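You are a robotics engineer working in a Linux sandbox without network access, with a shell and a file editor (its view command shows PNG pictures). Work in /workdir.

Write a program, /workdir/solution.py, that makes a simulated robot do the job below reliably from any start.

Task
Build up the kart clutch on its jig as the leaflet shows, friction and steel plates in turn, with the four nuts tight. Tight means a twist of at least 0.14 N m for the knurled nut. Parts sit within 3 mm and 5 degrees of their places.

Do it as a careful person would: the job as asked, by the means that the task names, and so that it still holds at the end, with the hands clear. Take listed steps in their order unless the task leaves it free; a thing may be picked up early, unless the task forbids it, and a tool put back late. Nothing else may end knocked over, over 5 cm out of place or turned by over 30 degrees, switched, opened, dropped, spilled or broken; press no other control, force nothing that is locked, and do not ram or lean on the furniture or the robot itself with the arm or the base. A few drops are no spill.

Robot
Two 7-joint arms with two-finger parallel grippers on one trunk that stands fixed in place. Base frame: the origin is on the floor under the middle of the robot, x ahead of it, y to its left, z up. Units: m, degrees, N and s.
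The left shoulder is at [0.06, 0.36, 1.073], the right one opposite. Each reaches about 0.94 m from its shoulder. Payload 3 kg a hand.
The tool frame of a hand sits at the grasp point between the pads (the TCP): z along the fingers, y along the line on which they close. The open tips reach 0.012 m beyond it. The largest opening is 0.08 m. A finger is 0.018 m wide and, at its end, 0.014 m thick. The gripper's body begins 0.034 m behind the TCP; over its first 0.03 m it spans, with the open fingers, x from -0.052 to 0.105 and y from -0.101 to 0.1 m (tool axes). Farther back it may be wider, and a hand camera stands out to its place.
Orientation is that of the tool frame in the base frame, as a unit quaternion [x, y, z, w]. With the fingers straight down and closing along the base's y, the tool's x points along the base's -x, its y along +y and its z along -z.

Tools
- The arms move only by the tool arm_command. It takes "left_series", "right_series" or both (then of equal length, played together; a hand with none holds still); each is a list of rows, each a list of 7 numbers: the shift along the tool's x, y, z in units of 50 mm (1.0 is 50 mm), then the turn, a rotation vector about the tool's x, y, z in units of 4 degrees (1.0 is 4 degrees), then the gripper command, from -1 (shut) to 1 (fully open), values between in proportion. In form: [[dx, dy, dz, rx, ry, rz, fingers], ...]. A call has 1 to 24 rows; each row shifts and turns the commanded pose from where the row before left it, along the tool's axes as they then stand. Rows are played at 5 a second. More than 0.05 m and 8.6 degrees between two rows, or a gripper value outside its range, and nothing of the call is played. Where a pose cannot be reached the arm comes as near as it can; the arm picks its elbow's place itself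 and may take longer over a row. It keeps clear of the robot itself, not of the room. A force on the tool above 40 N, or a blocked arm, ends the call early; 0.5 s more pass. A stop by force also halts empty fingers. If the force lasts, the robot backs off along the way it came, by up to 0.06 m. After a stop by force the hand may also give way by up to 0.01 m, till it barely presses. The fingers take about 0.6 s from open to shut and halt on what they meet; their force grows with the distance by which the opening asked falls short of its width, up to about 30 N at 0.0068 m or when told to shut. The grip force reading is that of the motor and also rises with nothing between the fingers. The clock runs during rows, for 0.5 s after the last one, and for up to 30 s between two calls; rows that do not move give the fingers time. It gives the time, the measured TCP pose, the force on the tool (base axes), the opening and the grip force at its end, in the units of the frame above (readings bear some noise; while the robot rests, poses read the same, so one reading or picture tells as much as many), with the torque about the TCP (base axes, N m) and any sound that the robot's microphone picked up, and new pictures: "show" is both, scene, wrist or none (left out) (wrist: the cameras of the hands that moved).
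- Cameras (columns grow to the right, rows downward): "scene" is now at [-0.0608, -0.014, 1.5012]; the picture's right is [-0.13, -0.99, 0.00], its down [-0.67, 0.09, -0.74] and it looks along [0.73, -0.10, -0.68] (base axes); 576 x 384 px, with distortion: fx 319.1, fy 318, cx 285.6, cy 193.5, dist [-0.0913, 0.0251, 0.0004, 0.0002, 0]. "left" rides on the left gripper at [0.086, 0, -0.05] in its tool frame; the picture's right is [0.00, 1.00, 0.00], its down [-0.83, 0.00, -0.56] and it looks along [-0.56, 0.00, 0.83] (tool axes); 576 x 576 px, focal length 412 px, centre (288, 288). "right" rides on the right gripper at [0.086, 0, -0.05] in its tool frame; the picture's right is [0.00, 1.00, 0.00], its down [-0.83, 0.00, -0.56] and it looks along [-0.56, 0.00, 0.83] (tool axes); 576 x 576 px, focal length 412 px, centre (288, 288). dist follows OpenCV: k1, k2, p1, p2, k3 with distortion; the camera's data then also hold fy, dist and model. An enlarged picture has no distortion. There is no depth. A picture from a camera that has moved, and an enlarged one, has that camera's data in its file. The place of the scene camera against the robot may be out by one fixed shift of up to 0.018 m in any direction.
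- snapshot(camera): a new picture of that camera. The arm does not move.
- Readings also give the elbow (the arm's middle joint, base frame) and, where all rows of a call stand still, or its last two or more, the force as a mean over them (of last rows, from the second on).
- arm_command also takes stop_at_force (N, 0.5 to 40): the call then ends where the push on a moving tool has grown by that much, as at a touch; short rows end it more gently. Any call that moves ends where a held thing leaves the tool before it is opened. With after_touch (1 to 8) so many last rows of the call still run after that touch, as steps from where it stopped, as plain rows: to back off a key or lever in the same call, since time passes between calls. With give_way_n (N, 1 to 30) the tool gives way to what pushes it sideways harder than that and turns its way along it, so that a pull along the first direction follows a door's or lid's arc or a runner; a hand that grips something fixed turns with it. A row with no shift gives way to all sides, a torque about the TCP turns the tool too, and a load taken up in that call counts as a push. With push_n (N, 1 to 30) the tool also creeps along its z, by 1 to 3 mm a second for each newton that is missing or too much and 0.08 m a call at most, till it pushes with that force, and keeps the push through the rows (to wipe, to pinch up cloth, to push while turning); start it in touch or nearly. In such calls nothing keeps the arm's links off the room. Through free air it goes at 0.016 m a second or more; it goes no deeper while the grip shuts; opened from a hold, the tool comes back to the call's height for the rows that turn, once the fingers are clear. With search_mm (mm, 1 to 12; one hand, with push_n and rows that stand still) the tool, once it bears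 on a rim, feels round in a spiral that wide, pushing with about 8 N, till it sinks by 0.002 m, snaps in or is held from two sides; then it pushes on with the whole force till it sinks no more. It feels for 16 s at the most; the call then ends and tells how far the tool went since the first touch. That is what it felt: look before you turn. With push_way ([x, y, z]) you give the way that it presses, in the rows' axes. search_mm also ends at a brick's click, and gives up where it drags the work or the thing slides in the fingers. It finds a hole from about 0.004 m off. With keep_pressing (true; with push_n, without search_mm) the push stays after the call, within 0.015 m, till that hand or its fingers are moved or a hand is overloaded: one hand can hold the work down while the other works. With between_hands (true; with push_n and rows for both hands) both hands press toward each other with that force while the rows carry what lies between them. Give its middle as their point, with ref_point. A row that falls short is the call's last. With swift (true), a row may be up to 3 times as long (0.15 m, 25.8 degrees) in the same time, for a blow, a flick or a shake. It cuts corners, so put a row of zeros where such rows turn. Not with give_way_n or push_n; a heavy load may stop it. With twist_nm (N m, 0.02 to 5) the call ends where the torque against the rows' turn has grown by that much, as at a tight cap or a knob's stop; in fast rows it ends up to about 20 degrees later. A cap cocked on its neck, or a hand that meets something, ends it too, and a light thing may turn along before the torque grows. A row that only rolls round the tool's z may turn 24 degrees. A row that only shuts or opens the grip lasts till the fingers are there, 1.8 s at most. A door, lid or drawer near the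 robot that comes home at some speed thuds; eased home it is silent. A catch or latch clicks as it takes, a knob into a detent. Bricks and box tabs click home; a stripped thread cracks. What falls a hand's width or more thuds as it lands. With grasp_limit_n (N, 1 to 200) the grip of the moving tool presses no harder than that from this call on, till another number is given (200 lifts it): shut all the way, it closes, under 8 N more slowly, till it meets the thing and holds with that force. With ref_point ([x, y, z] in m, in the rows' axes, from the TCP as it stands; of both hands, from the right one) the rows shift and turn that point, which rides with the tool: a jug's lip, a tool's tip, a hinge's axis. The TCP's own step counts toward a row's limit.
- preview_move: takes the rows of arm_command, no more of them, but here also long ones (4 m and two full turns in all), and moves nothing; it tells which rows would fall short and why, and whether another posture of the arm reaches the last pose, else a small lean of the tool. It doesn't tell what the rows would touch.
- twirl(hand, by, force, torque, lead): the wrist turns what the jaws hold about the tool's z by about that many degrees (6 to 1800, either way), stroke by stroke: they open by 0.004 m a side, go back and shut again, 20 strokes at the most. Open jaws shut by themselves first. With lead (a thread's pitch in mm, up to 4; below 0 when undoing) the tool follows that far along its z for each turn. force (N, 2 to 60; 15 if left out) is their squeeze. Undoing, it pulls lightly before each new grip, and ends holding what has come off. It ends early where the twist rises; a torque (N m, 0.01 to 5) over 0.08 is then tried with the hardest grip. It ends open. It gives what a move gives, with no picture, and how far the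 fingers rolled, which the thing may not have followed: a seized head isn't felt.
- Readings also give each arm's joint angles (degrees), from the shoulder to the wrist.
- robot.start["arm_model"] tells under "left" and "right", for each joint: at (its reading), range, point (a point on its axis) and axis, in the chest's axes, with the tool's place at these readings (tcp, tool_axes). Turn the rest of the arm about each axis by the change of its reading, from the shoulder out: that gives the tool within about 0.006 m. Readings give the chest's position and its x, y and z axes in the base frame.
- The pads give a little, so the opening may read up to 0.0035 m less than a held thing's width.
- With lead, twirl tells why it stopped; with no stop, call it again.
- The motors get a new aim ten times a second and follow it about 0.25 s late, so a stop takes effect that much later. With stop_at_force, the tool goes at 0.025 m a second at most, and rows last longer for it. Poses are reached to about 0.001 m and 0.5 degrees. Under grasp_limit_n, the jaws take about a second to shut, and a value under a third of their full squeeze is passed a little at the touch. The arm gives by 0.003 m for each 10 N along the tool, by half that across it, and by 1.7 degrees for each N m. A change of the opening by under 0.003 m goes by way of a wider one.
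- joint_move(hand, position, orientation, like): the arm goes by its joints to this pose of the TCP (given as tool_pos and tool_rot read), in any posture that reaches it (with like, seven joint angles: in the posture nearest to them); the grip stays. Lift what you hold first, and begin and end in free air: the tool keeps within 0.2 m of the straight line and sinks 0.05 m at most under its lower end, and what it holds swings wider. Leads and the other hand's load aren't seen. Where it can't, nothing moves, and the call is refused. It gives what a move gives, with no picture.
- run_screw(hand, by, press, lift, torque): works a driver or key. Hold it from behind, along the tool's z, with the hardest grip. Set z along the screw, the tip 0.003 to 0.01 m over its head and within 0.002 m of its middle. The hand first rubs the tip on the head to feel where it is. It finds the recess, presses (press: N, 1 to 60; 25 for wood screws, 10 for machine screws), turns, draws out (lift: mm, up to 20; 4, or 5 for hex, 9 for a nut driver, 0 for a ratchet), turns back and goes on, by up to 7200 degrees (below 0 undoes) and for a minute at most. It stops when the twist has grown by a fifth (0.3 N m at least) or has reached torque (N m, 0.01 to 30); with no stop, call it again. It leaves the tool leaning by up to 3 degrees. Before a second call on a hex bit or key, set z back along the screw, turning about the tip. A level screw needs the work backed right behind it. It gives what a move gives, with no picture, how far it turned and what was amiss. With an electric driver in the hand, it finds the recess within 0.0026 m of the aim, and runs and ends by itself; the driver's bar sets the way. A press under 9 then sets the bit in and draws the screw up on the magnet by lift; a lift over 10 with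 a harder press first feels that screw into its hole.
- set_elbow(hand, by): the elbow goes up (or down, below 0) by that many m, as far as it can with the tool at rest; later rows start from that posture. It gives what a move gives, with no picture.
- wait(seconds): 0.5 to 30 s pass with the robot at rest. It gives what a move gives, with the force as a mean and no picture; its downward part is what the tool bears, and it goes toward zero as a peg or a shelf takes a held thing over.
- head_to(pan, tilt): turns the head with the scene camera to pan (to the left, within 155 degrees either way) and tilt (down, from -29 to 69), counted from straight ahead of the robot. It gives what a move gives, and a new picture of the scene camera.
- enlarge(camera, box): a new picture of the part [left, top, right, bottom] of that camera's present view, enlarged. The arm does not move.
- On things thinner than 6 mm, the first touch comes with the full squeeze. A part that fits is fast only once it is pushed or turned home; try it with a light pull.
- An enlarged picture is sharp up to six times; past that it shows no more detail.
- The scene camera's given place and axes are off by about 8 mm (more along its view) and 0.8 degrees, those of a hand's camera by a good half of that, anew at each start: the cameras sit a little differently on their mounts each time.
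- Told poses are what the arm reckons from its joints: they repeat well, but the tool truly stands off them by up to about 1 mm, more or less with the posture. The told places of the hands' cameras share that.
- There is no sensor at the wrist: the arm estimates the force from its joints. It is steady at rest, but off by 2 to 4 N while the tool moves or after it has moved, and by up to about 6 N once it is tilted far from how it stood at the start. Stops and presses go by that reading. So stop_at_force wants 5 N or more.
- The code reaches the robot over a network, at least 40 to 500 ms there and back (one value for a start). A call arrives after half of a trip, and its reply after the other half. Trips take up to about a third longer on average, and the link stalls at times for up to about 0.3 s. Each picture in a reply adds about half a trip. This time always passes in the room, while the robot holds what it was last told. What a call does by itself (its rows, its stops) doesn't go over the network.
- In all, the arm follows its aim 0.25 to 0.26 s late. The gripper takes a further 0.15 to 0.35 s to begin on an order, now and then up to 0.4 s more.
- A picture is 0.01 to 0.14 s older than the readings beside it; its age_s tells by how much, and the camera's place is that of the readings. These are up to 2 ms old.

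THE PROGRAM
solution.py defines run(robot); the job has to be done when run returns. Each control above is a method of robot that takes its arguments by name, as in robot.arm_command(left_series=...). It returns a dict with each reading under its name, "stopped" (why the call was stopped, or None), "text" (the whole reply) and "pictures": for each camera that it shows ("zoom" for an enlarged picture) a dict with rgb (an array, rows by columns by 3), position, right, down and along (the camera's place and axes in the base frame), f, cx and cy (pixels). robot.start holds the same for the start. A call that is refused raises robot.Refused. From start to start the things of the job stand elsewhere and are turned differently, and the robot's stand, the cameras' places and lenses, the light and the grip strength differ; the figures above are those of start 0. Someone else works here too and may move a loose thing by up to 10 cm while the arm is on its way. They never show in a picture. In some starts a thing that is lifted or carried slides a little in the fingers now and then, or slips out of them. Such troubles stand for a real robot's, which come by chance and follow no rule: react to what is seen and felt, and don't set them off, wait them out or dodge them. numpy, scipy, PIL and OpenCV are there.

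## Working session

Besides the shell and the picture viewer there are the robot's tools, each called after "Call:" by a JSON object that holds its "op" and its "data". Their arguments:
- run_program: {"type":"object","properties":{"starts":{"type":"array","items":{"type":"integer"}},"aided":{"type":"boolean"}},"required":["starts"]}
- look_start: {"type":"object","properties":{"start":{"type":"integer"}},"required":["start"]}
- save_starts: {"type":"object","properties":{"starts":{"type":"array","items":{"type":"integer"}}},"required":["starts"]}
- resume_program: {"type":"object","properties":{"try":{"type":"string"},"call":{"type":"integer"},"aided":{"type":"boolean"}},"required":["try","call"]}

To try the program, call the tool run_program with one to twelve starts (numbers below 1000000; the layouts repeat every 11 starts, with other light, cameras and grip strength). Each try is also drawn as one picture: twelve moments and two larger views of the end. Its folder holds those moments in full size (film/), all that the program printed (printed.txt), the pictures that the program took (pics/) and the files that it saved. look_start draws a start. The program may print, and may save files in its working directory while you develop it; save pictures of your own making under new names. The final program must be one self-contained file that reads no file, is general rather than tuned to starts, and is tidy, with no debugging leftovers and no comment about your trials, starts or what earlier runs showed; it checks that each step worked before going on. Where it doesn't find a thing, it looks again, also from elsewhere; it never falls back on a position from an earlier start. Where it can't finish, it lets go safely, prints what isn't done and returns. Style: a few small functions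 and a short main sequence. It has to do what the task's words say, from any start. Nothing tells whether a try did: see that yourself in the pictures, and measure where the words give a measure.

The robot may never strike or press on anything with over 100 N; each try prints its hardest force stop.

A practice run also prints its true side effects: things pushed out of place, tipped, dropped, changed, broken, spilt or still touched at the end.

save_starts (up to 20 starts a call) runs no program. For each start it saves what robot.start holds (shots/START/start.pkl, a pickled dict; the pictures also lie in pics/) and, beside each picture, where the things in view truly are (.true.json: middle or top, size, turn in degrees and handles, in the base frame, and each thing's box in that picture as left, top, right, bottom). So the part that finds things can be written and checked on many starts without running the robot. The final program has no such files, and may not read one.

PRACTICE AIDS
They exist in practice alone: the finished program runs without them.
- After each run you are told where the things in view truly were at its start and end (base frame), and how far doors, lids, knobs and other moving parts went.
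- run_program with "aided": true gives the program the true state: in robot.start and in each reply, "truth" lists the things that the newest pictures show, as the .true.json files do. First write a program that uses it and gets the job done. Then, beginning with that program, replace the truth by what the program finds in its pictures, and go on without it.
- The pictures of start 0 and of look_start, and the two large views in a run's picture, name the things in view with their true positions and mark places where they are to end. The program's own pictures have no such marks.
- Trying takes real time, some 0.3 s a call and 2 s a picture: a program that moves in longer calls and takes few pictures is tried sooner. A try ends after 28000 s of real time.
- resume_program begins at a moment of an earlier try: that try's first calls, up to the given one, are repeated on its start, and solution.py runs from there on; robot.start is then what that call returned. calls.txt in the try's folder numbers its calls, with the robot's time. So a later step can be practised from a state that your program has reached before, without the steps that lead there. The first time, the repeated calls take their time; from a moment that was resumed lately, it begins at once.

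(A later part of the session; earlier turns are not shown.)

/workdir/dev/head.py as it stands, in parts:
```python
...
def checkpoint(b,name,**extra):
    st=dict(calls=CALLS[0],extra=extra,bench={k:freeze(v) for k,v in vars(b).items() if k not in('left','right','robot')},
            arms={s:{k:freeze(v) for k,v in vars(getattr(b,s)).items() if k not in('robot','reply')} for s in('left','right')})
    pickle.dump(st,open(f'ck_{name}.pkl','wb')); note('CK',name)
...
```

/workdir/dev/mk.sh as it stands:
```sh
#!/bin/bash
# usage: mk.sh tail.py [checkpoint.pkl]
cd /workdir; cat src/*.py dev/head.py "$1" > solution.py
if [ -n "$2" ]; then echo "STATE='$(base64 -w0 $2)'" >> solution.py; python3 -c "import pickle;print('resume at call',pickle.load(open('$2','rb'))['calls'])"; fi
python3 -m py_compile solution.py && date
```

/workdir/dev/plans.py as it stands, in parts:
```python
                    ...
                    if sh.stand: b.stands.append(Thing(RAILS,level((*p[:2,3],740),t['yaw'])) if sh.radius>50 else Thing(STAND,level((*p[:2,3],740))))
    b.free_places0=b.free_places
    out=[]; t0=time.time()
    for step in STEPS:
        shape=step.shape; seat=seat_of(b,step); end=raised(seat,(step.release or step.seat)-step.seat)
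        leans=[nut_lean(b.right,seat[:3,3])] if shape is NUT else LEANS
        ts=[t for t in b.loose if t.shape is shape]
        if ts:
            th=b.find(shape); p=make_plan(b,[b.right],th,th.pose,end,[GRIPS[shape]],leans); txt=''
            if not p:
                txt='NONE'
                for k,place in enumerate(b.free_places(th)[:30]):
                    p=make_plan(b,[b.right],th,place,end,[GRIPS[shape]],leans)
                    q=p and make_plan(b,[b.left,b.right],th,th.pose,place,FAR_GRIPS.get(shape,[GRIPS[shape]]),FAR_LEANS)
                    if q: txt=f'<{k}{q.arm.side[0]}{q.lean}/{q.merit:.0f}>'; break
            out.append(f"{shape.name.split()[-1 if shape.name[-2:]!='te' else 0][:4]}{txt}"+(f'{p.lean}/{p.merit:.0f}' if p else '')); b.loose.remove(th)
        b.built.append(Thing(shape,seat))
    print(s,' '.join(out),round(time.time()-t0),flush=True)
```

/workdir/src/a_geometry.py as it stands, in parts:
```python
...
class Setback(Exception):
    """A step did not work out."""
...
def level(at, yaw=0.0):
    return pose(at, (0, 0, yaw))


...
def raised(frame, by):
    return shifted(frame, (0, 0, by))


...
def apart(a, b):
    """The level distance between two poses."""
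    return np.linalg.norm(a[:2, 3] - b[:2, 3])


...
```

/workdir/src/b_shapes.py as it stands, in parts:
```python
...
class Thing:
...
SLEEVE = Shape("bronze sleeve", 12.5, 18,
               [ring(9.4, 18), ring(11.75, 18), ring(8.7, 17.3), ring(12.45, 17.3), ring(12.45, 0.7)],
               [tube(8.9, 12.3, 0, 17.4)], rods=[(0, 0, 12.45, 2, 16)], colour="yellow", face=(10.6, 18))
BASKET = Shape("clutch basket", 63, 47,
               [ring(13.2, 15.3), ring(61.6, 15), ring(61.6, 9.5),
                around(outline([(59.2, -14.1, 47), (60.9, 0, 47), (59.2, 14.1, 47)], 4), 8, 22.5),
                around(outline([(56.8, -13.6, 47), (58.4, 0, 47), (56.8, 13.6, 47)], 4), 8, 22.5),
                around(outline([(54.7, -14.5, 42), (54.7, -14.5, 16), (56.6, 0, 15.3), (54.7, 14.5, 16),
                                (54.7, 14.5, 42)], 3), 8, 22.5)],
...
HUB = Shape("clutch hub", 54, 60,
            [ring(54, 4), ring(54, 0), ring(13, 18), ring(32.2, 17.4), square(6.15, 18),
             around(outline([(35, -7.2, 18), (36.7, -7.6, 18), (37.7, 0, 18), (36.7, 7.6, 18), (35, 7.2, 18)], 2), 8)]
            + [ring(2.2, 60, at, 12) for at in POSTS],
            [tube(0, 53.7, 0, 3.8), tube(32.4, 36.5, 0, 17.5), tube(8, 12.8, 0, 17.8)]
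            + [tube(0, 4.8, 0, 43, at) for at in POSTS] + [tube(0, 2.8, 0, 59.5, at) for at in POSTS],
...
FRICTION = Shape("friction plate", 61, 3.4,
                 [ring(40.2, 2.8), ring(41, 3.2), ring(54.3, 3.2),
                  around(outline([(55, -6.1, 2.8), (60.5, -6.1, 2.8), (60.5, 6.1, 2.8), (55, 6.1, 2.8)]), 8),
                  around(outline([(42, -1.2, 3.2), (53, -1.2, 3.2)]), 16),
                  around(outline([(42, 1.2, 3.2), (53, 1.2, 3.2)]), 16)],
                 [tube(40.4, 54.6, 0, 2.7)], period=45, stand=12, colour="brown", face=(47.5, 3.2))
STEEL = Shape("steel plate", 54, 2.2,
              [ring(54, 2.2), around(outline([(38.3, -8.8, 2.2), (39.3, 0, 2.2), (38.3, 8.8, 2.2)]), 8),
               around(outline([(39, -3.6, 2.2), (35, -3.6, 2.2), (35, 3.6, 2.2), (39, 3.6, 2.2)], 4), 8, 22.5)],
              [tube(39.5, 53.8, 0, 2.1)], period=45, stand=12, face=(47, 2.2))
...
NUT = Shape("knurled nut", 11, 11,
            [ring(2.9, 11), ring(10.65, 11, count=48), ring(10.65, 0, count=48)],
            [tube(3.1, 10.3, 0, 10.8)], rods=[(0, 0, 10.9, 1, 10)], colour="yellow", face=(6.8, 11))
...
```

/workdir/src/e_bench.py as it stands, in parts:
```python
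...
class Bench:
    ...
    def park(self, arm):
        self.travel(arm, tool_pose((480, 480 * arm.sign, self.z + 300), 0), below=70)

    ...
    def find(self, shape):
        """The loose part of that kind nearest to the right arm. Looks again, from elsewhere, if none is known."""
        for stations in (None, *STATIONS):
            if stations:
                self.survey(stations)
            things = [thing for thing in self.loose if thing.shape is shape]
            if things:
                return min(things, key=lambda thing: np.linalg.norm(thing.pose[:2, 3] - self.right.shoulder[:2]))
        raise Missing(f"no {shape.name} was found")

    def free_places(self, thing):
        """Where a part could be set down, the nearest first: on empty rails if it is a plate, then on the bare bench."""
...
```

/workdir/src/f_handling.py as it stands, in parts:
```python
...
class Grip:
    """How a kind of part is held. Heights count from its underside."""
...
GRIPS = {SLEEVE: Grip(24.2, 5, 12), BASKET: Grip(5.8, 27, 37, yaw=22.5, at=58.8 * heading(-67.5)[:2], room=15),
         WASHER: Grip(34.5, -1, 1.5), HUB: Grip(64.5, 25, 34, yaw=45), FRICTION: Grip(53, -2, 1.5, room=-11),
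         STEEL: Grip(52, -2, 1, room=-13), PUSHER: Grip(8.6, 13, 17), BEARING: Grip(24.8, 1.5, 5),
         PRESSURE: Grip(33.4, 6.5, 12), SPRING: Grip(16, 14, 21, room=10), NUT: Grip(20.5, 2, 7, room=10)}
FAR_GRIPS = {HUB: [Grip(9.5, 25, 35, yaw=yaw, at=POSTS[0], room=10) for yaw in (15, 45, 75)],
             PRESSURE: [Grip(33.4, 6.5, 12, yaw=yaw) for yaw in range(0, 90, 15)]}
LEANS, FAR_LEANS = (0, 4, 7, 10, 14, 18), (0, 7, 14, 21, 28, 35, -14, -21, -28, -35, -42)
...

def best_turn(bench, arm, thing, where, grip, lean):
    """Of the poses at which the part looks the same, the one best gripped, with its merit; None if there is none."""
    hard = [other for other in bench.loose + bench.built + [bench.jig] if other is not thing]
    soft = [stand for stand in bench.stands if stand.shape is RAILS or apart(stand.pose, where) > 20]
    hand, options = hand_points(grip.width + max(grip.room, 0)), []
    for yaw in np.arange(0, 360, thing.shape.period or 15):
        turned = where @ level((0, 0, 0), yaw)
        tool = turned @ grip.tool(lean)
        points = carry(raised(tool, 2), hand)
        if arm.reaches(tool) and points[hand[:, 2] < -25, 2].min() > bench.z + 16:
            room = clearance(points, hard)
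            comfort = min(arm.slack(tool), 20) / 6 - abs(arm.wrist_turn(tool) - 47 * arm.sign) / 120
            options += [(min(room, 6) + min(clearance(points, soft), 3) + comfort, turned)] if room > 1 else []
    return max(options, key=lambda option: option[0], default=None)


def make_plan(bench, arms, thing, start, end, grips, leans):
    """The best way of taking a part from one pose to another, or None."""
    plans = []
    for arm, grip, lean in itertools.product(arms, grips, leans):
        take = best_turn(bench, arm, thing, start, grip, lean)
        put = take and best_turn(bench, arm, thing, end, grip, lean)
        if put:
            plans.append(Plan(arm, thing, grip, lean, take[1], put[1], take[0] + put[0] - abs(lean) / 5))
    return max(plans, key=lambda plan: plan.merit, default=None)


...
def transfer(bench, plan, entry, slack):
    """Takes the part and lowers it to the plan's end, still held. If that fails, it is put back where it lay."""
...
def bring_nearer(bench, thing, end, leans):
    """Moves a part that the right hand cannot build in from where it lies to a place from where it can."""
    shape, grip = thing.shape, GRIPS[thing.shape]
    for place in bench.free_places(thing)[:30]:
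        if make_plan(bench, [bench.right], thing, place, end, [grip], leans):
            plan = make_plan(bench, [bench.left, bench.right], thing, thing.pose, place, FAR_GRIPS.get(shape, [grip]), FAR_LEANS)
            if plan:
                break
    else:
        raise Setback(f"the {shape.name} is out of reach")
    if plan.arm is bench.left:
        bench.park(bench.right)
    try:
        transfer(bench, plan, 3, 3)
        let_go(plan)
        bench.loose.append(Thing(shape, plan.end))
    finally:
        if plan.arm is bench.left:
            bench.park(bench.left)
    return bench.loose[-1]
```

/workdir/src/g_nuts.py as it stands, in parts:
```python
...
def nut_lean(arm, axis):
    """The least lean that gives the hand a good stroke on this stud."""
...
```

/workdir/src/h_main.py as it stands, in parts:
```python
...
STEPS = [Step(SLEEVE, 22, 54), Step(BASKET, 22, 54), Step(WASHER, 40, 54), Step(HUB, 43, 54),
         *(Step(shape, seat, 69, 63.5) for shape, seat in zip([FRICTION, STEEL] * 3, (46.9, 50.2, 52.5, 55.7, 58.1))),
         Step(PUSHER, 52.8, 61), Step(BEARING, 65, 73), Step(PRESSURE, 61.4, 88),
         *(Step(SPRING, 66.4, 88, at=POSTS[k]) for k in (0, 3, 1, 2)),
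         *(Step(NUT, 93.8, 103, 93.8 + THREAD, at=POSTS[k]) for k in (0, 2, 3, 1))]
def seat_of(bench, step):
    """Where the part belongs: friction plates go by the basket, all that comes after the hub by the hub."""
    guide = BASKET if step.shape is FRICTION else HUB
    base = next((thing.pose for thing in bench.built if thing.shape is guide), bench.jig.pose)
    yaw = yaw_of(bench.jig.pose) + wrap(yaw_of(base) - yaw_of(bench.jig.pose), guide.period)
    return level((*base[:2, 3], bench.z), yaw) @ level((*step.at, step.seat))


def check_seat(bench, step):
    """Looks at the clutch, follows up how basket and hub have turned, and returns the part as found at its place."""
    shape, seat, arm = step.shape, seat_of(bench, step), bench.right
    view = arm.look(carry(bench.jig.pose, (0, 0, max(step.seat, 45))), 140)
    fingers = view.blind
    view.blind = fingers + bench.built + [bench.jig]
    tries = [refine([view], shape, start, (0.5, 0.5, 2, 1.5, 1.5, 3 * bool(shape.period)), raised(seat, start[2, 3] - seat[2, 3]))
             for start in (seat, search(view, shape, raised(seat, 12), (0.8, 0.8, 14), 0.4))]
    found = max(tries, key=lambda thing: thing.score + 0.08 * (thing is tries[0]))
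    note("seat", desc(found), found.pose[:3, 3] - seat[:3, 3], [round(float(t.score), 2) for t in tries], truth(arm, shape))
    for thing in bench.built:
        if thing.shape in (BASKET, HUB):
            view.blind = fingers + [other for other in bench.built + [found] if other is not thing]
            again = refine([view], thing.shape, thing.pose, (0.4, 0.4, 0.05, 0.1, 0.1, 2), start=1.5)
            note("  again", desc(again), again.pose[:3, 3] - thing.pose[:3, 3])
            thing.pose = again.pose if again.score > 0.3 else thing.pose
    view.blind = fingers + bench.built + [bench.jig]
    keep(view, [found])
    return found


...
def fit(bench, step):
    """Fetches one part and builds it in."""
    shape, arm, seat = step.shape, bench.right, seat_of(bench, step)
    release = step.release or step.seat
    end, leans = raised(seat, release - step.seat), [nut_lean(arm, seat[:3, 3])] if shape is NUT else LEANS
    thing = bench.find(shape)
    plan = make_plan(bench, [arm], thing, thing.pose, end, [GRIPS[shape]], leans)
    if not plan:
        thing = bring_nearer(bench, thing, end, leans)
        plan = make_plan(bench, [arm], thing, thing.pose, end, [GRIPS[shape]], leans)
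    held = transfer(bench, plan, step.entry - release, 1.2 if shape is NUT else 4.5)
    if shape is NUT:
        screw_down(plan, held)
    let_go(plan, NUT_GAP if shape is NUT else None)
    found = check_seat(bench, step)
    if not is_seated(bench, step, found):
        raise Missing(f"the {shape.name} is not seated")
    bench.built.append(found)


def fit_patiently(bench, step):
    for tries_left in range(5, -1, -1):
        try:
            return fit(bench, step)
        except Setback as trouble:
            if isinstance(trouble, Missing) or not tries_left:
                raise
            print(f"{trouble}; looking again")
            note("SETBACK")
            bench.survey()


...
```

View /workdir/tmp/a.png

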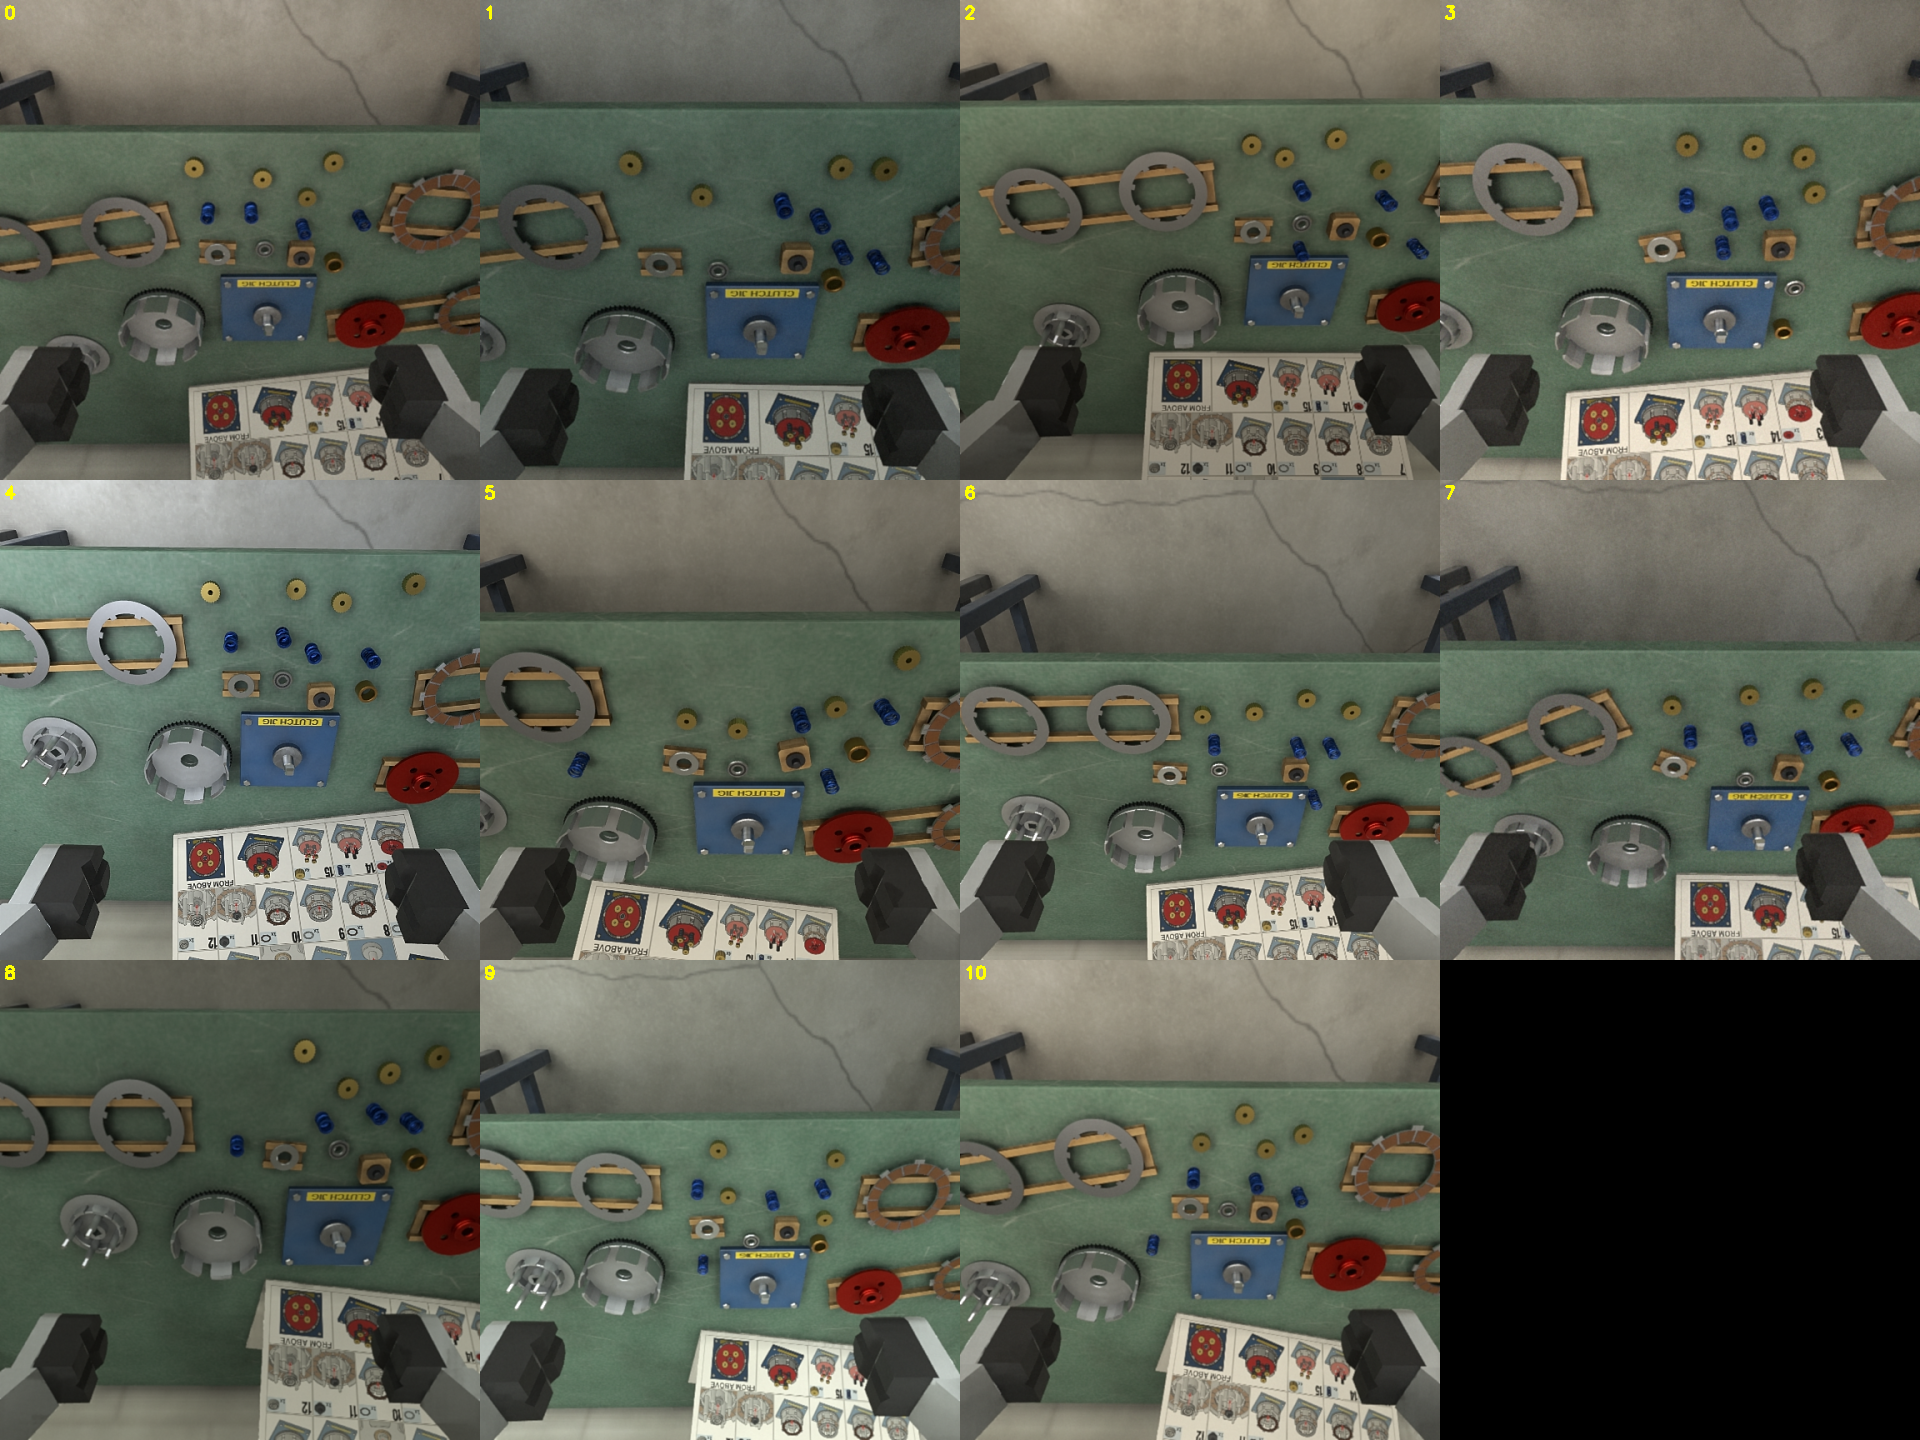

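```bash
cd /workdir && python3 - <<'E'
import re
def sub(f,a,b):
    s=open(f).read(); assert s.count(a)==1,(f,a,s.count(a)); open(f,'w').write(s.replace(a,b))
f='src/f_handling.py'
sub(f,'''FAR_GRIPS = {HUB: [''','''FAR_GRIPS = {SLEEVE: [GRIPS[SLEEVE], Grip(24.2, 11.5, 15, room=10)],
             HUB: [''')
sub(f,'''def best_turn(bench, arm, thing, where, grip, lean):
    """Of the poses at which the part looks the same, the one best gripped, with its merit; None if there is none."""
    hard = [other for other in bench.loose + bench.built + [bench.jig] if other is not thing]''',
'''def best_turn(bench, arm, thing, where, grip, lean, future=()):
    """Of the poses at which the part looks the same, the one best gripped, with its merit; None if there is none."""
    hard = [other for other in (*bench.loose, *bench.built, bench.jig, *future) if other is not thing]''')
sub(f,'''def make_plan(bench, arms, thing, start, end, grips, leans):
    """The best way of taking a part from one pose to another, or None."""
    plans = []
    for arm, grip, lean in itertools.product(arms, grips, leans):
        take = best_turn(bench, arm, thing, start, grip, lean)''','''def make_plan(bench, arms, things, end, grips, leans, start=None):
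    """The best way of taking one of the parts to the end pose, from where it lies or from `start`; or None."""
    plans = []
    for arm, thing, grip, lean in itertools.product(arms, things, grips, leans):
        take = best_turn(bench, arm, thing, thing.pose if start is None else start, grip, lean)''')
sub(f,'''        if make_plan(bench, [bench.right], thing, place, end, [grip], leans):
            plan = make_plan(bench, [bench.left, bench.right], thing, thing.pose, place, FAR_GRIPS.get(shape, [grip]), FAR_LEANS)''',
'''        if make_plan(bench, [bench.right], [thing], end, [grip], leans, place):
            plan = make_plan(bench, [bench.left, bench.right], [thing], place, FAR_GRIPS.get(shape, [grip]), FAR_LEANS)''')
sub(f,'''            bench.park(bench.left)
    return bench.loose[-1]
''','''            bench.park(bench.left)
''')
f='src/e_bench.py'
sub(f,'''"""The loose part of that kind nearest to the right arm. Looks again, from elsewhere, if none is known."""''','''"""The loose parts of that kind, the nearest first. Looks again, from elsewhere, if none is known."""''')
sub(f,'return min(things, key=lambda thing: np.linalg','return sorted(things, key=lambda thing: np.linalg')
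f='src/h_main.py'
sub(f,'''    shape, arm, seat = step.shape, bench.right, seat_of(bench, step)
    release = step.release or step.seat
    end, leans = raised(seat, release - step.seat), [nut_lean(arm, seat[:3, 3])] if shape is NUT else LEANS
    thing = bench.find(shape)
    plan = make_plan(bench, [arm], thing, thing.pose, end, [GRIPS[shape]], leans)
    if not plan:
        thing = bring_nearer(bench, thing, end, leans)
        plan = make_plan(bench, [arm], thing, thing.pose, end, [GRIPS[shape]], leans)
    held = transfer(bench, plan, step.entry - release, 1.2 if shape is NUT else 4.5)
''','''    shape, (end, leans) = step.shape, goal_of(bench, step)
    for _ in range(2):
        plan = make_plan(bench, [bench.right], bench.find(shape), end, [GRIPS[shape]], leans)
        if plan:
            break
        bring_nearer(bench, bench.find(shape)[0], end, leans)
    else:
        raise Setback(f"the {shape.name} is out of reach")
    held = transfer(bench, plan, step.entry - (end[2, 3] - bench.z), 1.2 if shape is NUT else 4.5)
''')
sub(f,'''def check_seat(''','''def goal_of(bench, step):
    """The pose at which the part is let go, and the leans that the hand may have there."""
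    end = raised(seat_of(bench, step), step.release and step.release - step.seat)
    if step.shape is NUT:
        return end, [nut_lean(bench.right, end[:3, 3])]
    return end, [lean for lean in LEANS if lean <= 10 or step.shape not in (FRICTION, STEEL)]


def clear_jig(bench):
    """Moves away the parts that the hand could not get at well once the clutch stands beside them."""
    clutch = [Thing(step.shape, seat_of(bench, step)) for step in STEPS if step.shape in (BASKET, HUB)]
    for step in STEPS[2:]:
        for thing in bench.find(step.shape):
            if thing.shape.radius < 20 and apart(thing.pose, bench.jig.pose) < 130:
                takes = [best_turn(bench, bench.right, thing, thing.pose, GRIPS[thing.shape], lean, clutch) for lean in (0, 4, 7, 10)]
                if not any(take and take[0] > 8 for take in takes):
                    bring_nearer(bench, thing, *goal_of(bench, step))


def check_seat(''')
sub(f,'''def fit_patiently(bench, step):
    for tries_left in range(5, -1, -1):
        try:
            return fit(bench, step)''','''def patiently(bench, work, *details):
    """Does a piece of work; after a setback, looks over the bench and tries again."""
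    for tries_left in range(5, -1, -1):
        try:
            return work(bench, *details)''')
sub(f,'''        for step in STEPS:
            fit_patiently(bench, step)''','''        patiently(bench, clear_jig)
        checkpoint(bench, "0")
        for step in STEPS:
            patiently(bench, fit, step)''')
s=open('dev/plans.py').read()
a=s.index("    b.free_places0"); 
s=s[:a]+'''    out=[]; t0=time.time()
    def bring_nearer(b,th,end,leans):
        shape=th.shape
        for k,place in enumerate(b.free_places(th)[:30]):
            p=make_plan(b,[b.right],[th],end,[GRIPS[shape]],leans,place)
            q=p and make_plan(b,[b.left,b.right],[th],place,FAR_GRIPS.get(shape,[GRIPS[shape]]),FAR_LEANS)
            if q:
                out.append(f'<{shape.name[-7:]} {k}{q.arm.side[0]}{q.lean}/{q.merit:.0f}>'); th.pose=q.end; return
        out.append(f'<{shape.name} NONE>')
    for k in range(4): b.loose.append(Thing(NUT,level((600,-80-60*k,740))))
    clear_jig(b); out.append('|')
    for step in STEPS:
        shape=step.shape; end,leans=goal_of(b,step)
        for _ in range(2):
            p=make_plan(b,[b.right],b.find(shape),end,[GRIPS[shape]],leans)
            if p: break
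            bring_nearer(b,b.find(shape)[0],end,leans)
        out.append(f"{shape.name.split()[-1 if shape.name[-2:]!='te' else 0][:4]}"+(f'{p.lean}/{p.merit:.0f}' if p else 'NONE')); b.loose.remove(p.thing if p else b.find(shape)[0])
        b.built.append(Thing(shape,seat_of(b,step)))
    print(s,' '.join(out),round(time.time()-t0),flush=True)
'''
open('dev/plans.py','w').write(s)
E
(python3 dev/plans.py 0 1 2 3 4 5 > tmp/p1.txt 2>&1 &  python3 dev/plans.py 6 7 8 9 10 > tmp/p2.txt 2>&1; wait); cat tmp/p1.txt tmp/p2.txt
```

```text
0 | slee7/23 bask0/24 wash7/21 <tch hub 0r-35/13> hub7/21 fric7/20 stee7/20 <n plate 0l0/24> fric7/20 stee7/20 <n plate 0l7/22> fric7/20 push4/21 bear7/22 <e plate 0l-35/13> pres7/23 spri14/21 spri10/21 spri4/23 spri0/24 nut12/22 nut0/25 nut10/22 nut0/24 13
1 <bearing 0r0/25> | slee7/21 bask0/24 wash7/21 hub18/17 fric7/20 stee7/20 <n plate 0l0/24> fric7/20 stee7/20 <n plate 0l7/21> fric7/20 push4/20 bear4/22 <e plate 0l28/18> pres7/23 spri14/21 spri10/21 spri4/23 spri0/24 nut12/22 nut0/25 nut10/22 nut0/24 13
2 < spring 0r0/25> | slee7/23 bask0/24 wash7/21 <tch hub 0r-21/17> hub7/21 fric7/20 stee7/20 fric10/13 stee7/20 <n plate 0l7/22> fric7/20 push4/21 bear4/18 <e plate 0l28/17> pres7/23 spri14/21 spri10/21 spri4/23 spri0/24 nut12/22 nut0/25 nut10/22 nut0/24 14
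3 <bearing 0r7/23> | < sleeve 0r21/16> slee7/23 bask0/24 wash7/21 hub18/19 fric7/20 stee7/20 fric10/16 stee7/20 <n plate 0l0/24> fric7/20 push4/21 bear4/22 <e plate 0l21/20> pres7/23 spri14/21 spri10/21 spri4/23 spri0/24 nut12/22 nut0/25 nut10/22 nut0/24 15
4 | slee7/23 bask0/24 wash7/21 hub7/21 fric7/20 stee7/20 <n plate 0l0/24> fric7/20 stee7/20 <n plate 0l21/20> fric7/20 push7/20 bear4/21 <e plate 0l-35/13> pres7/23 spri14/21 spri10/21 spri4/23 spri0/24 nut12/22 nut0/25 nut10/22 nut0/24 10
5 <bearing 0r0/25> | slee7/23 bask0/24 wash7/21 hub7/21 fric7/20 stee7/20 <n plate 0l0/24> fric7/20 stee7/20 <n plate 0l14/21> fric7/20 push4/21 bear4/22 <e plate 0r28/16> pres7/23 spri14/21 spri10/21 spri4/23 spri0/24 nut12/22 nut0/25 nut10/22 nut0/24 14
6 < spring 0r0/25> | slee7/23 bask0/24 wash7/21 hub10/20 fric7/20 stee7/20 fric10/14 stee7/20 <n plate 0l14/22> fric7/20 push4/21 bear4/22 <e plate 0l28/19> pres7/23 spri14/21 spri10/21 spri4/23 spri0/24 nut12/22 nut0/25 nut10/22 nut0/23 12
7 <bearing 0r0/21> | slee7/23 bask0/24 wash7/21 hub18/16 fric7/20 stee7/20 <n plate 0l0/24> fric7/20 stee7/20 <n plate 0l7/22> fric7/20 push4/21 bear4/22 <e plate 0r28/17> pres7/23 spri14/21 spri10/21 spri4/23 spri0/24 nut12/22 nut0/25 nut10/22 nut0/24 13
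8 | slee7/23 bask0/24 wash7/21 hub7/21 fric7/20 stee7/20 fric10/19 stee7/20 <n plate 0l7/23> fric7/20 push7/20 bear4/22 <e plate 0l21/20> pres7/23 spri14/21 spri10/21 spri4/23 spri0/24 nut12/22 nut0/25 nut10/22 nut0/24 9
9 <bearing 0r0/19> | slee7/23 bask0/24 wash7/21 hub7/21 fric7/20 stee7/20 fric10/17 stee7/20 <n plate 0l7/23> fric7/20 push7/20 bear4/22 <e plate 0l-35/14> pres7/23 spri14/21 spri10/21 spri4/23 spri14/21 nut12/22 nut0/25 nut10/22 nut0/24 12
10 <bearing 0r0/24> | slee7/22 bask0/24 wash7/21 <tch hub 0r-14/19> hub7/21 fric7/20 stee7/20 fric10/17 stee7/20 <n plate 0l7/23> fric7/20 push4/21 bear4/22 pres18/18 spri14/21 spri10/21 spri4/23 spri0/24 nut12/22 nut0/25 nut10/22 nut0/23 12
```

```bash
cd /workdir && dev/mk.sh /dev/null
```

```text
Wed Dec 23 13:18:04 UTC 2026
```

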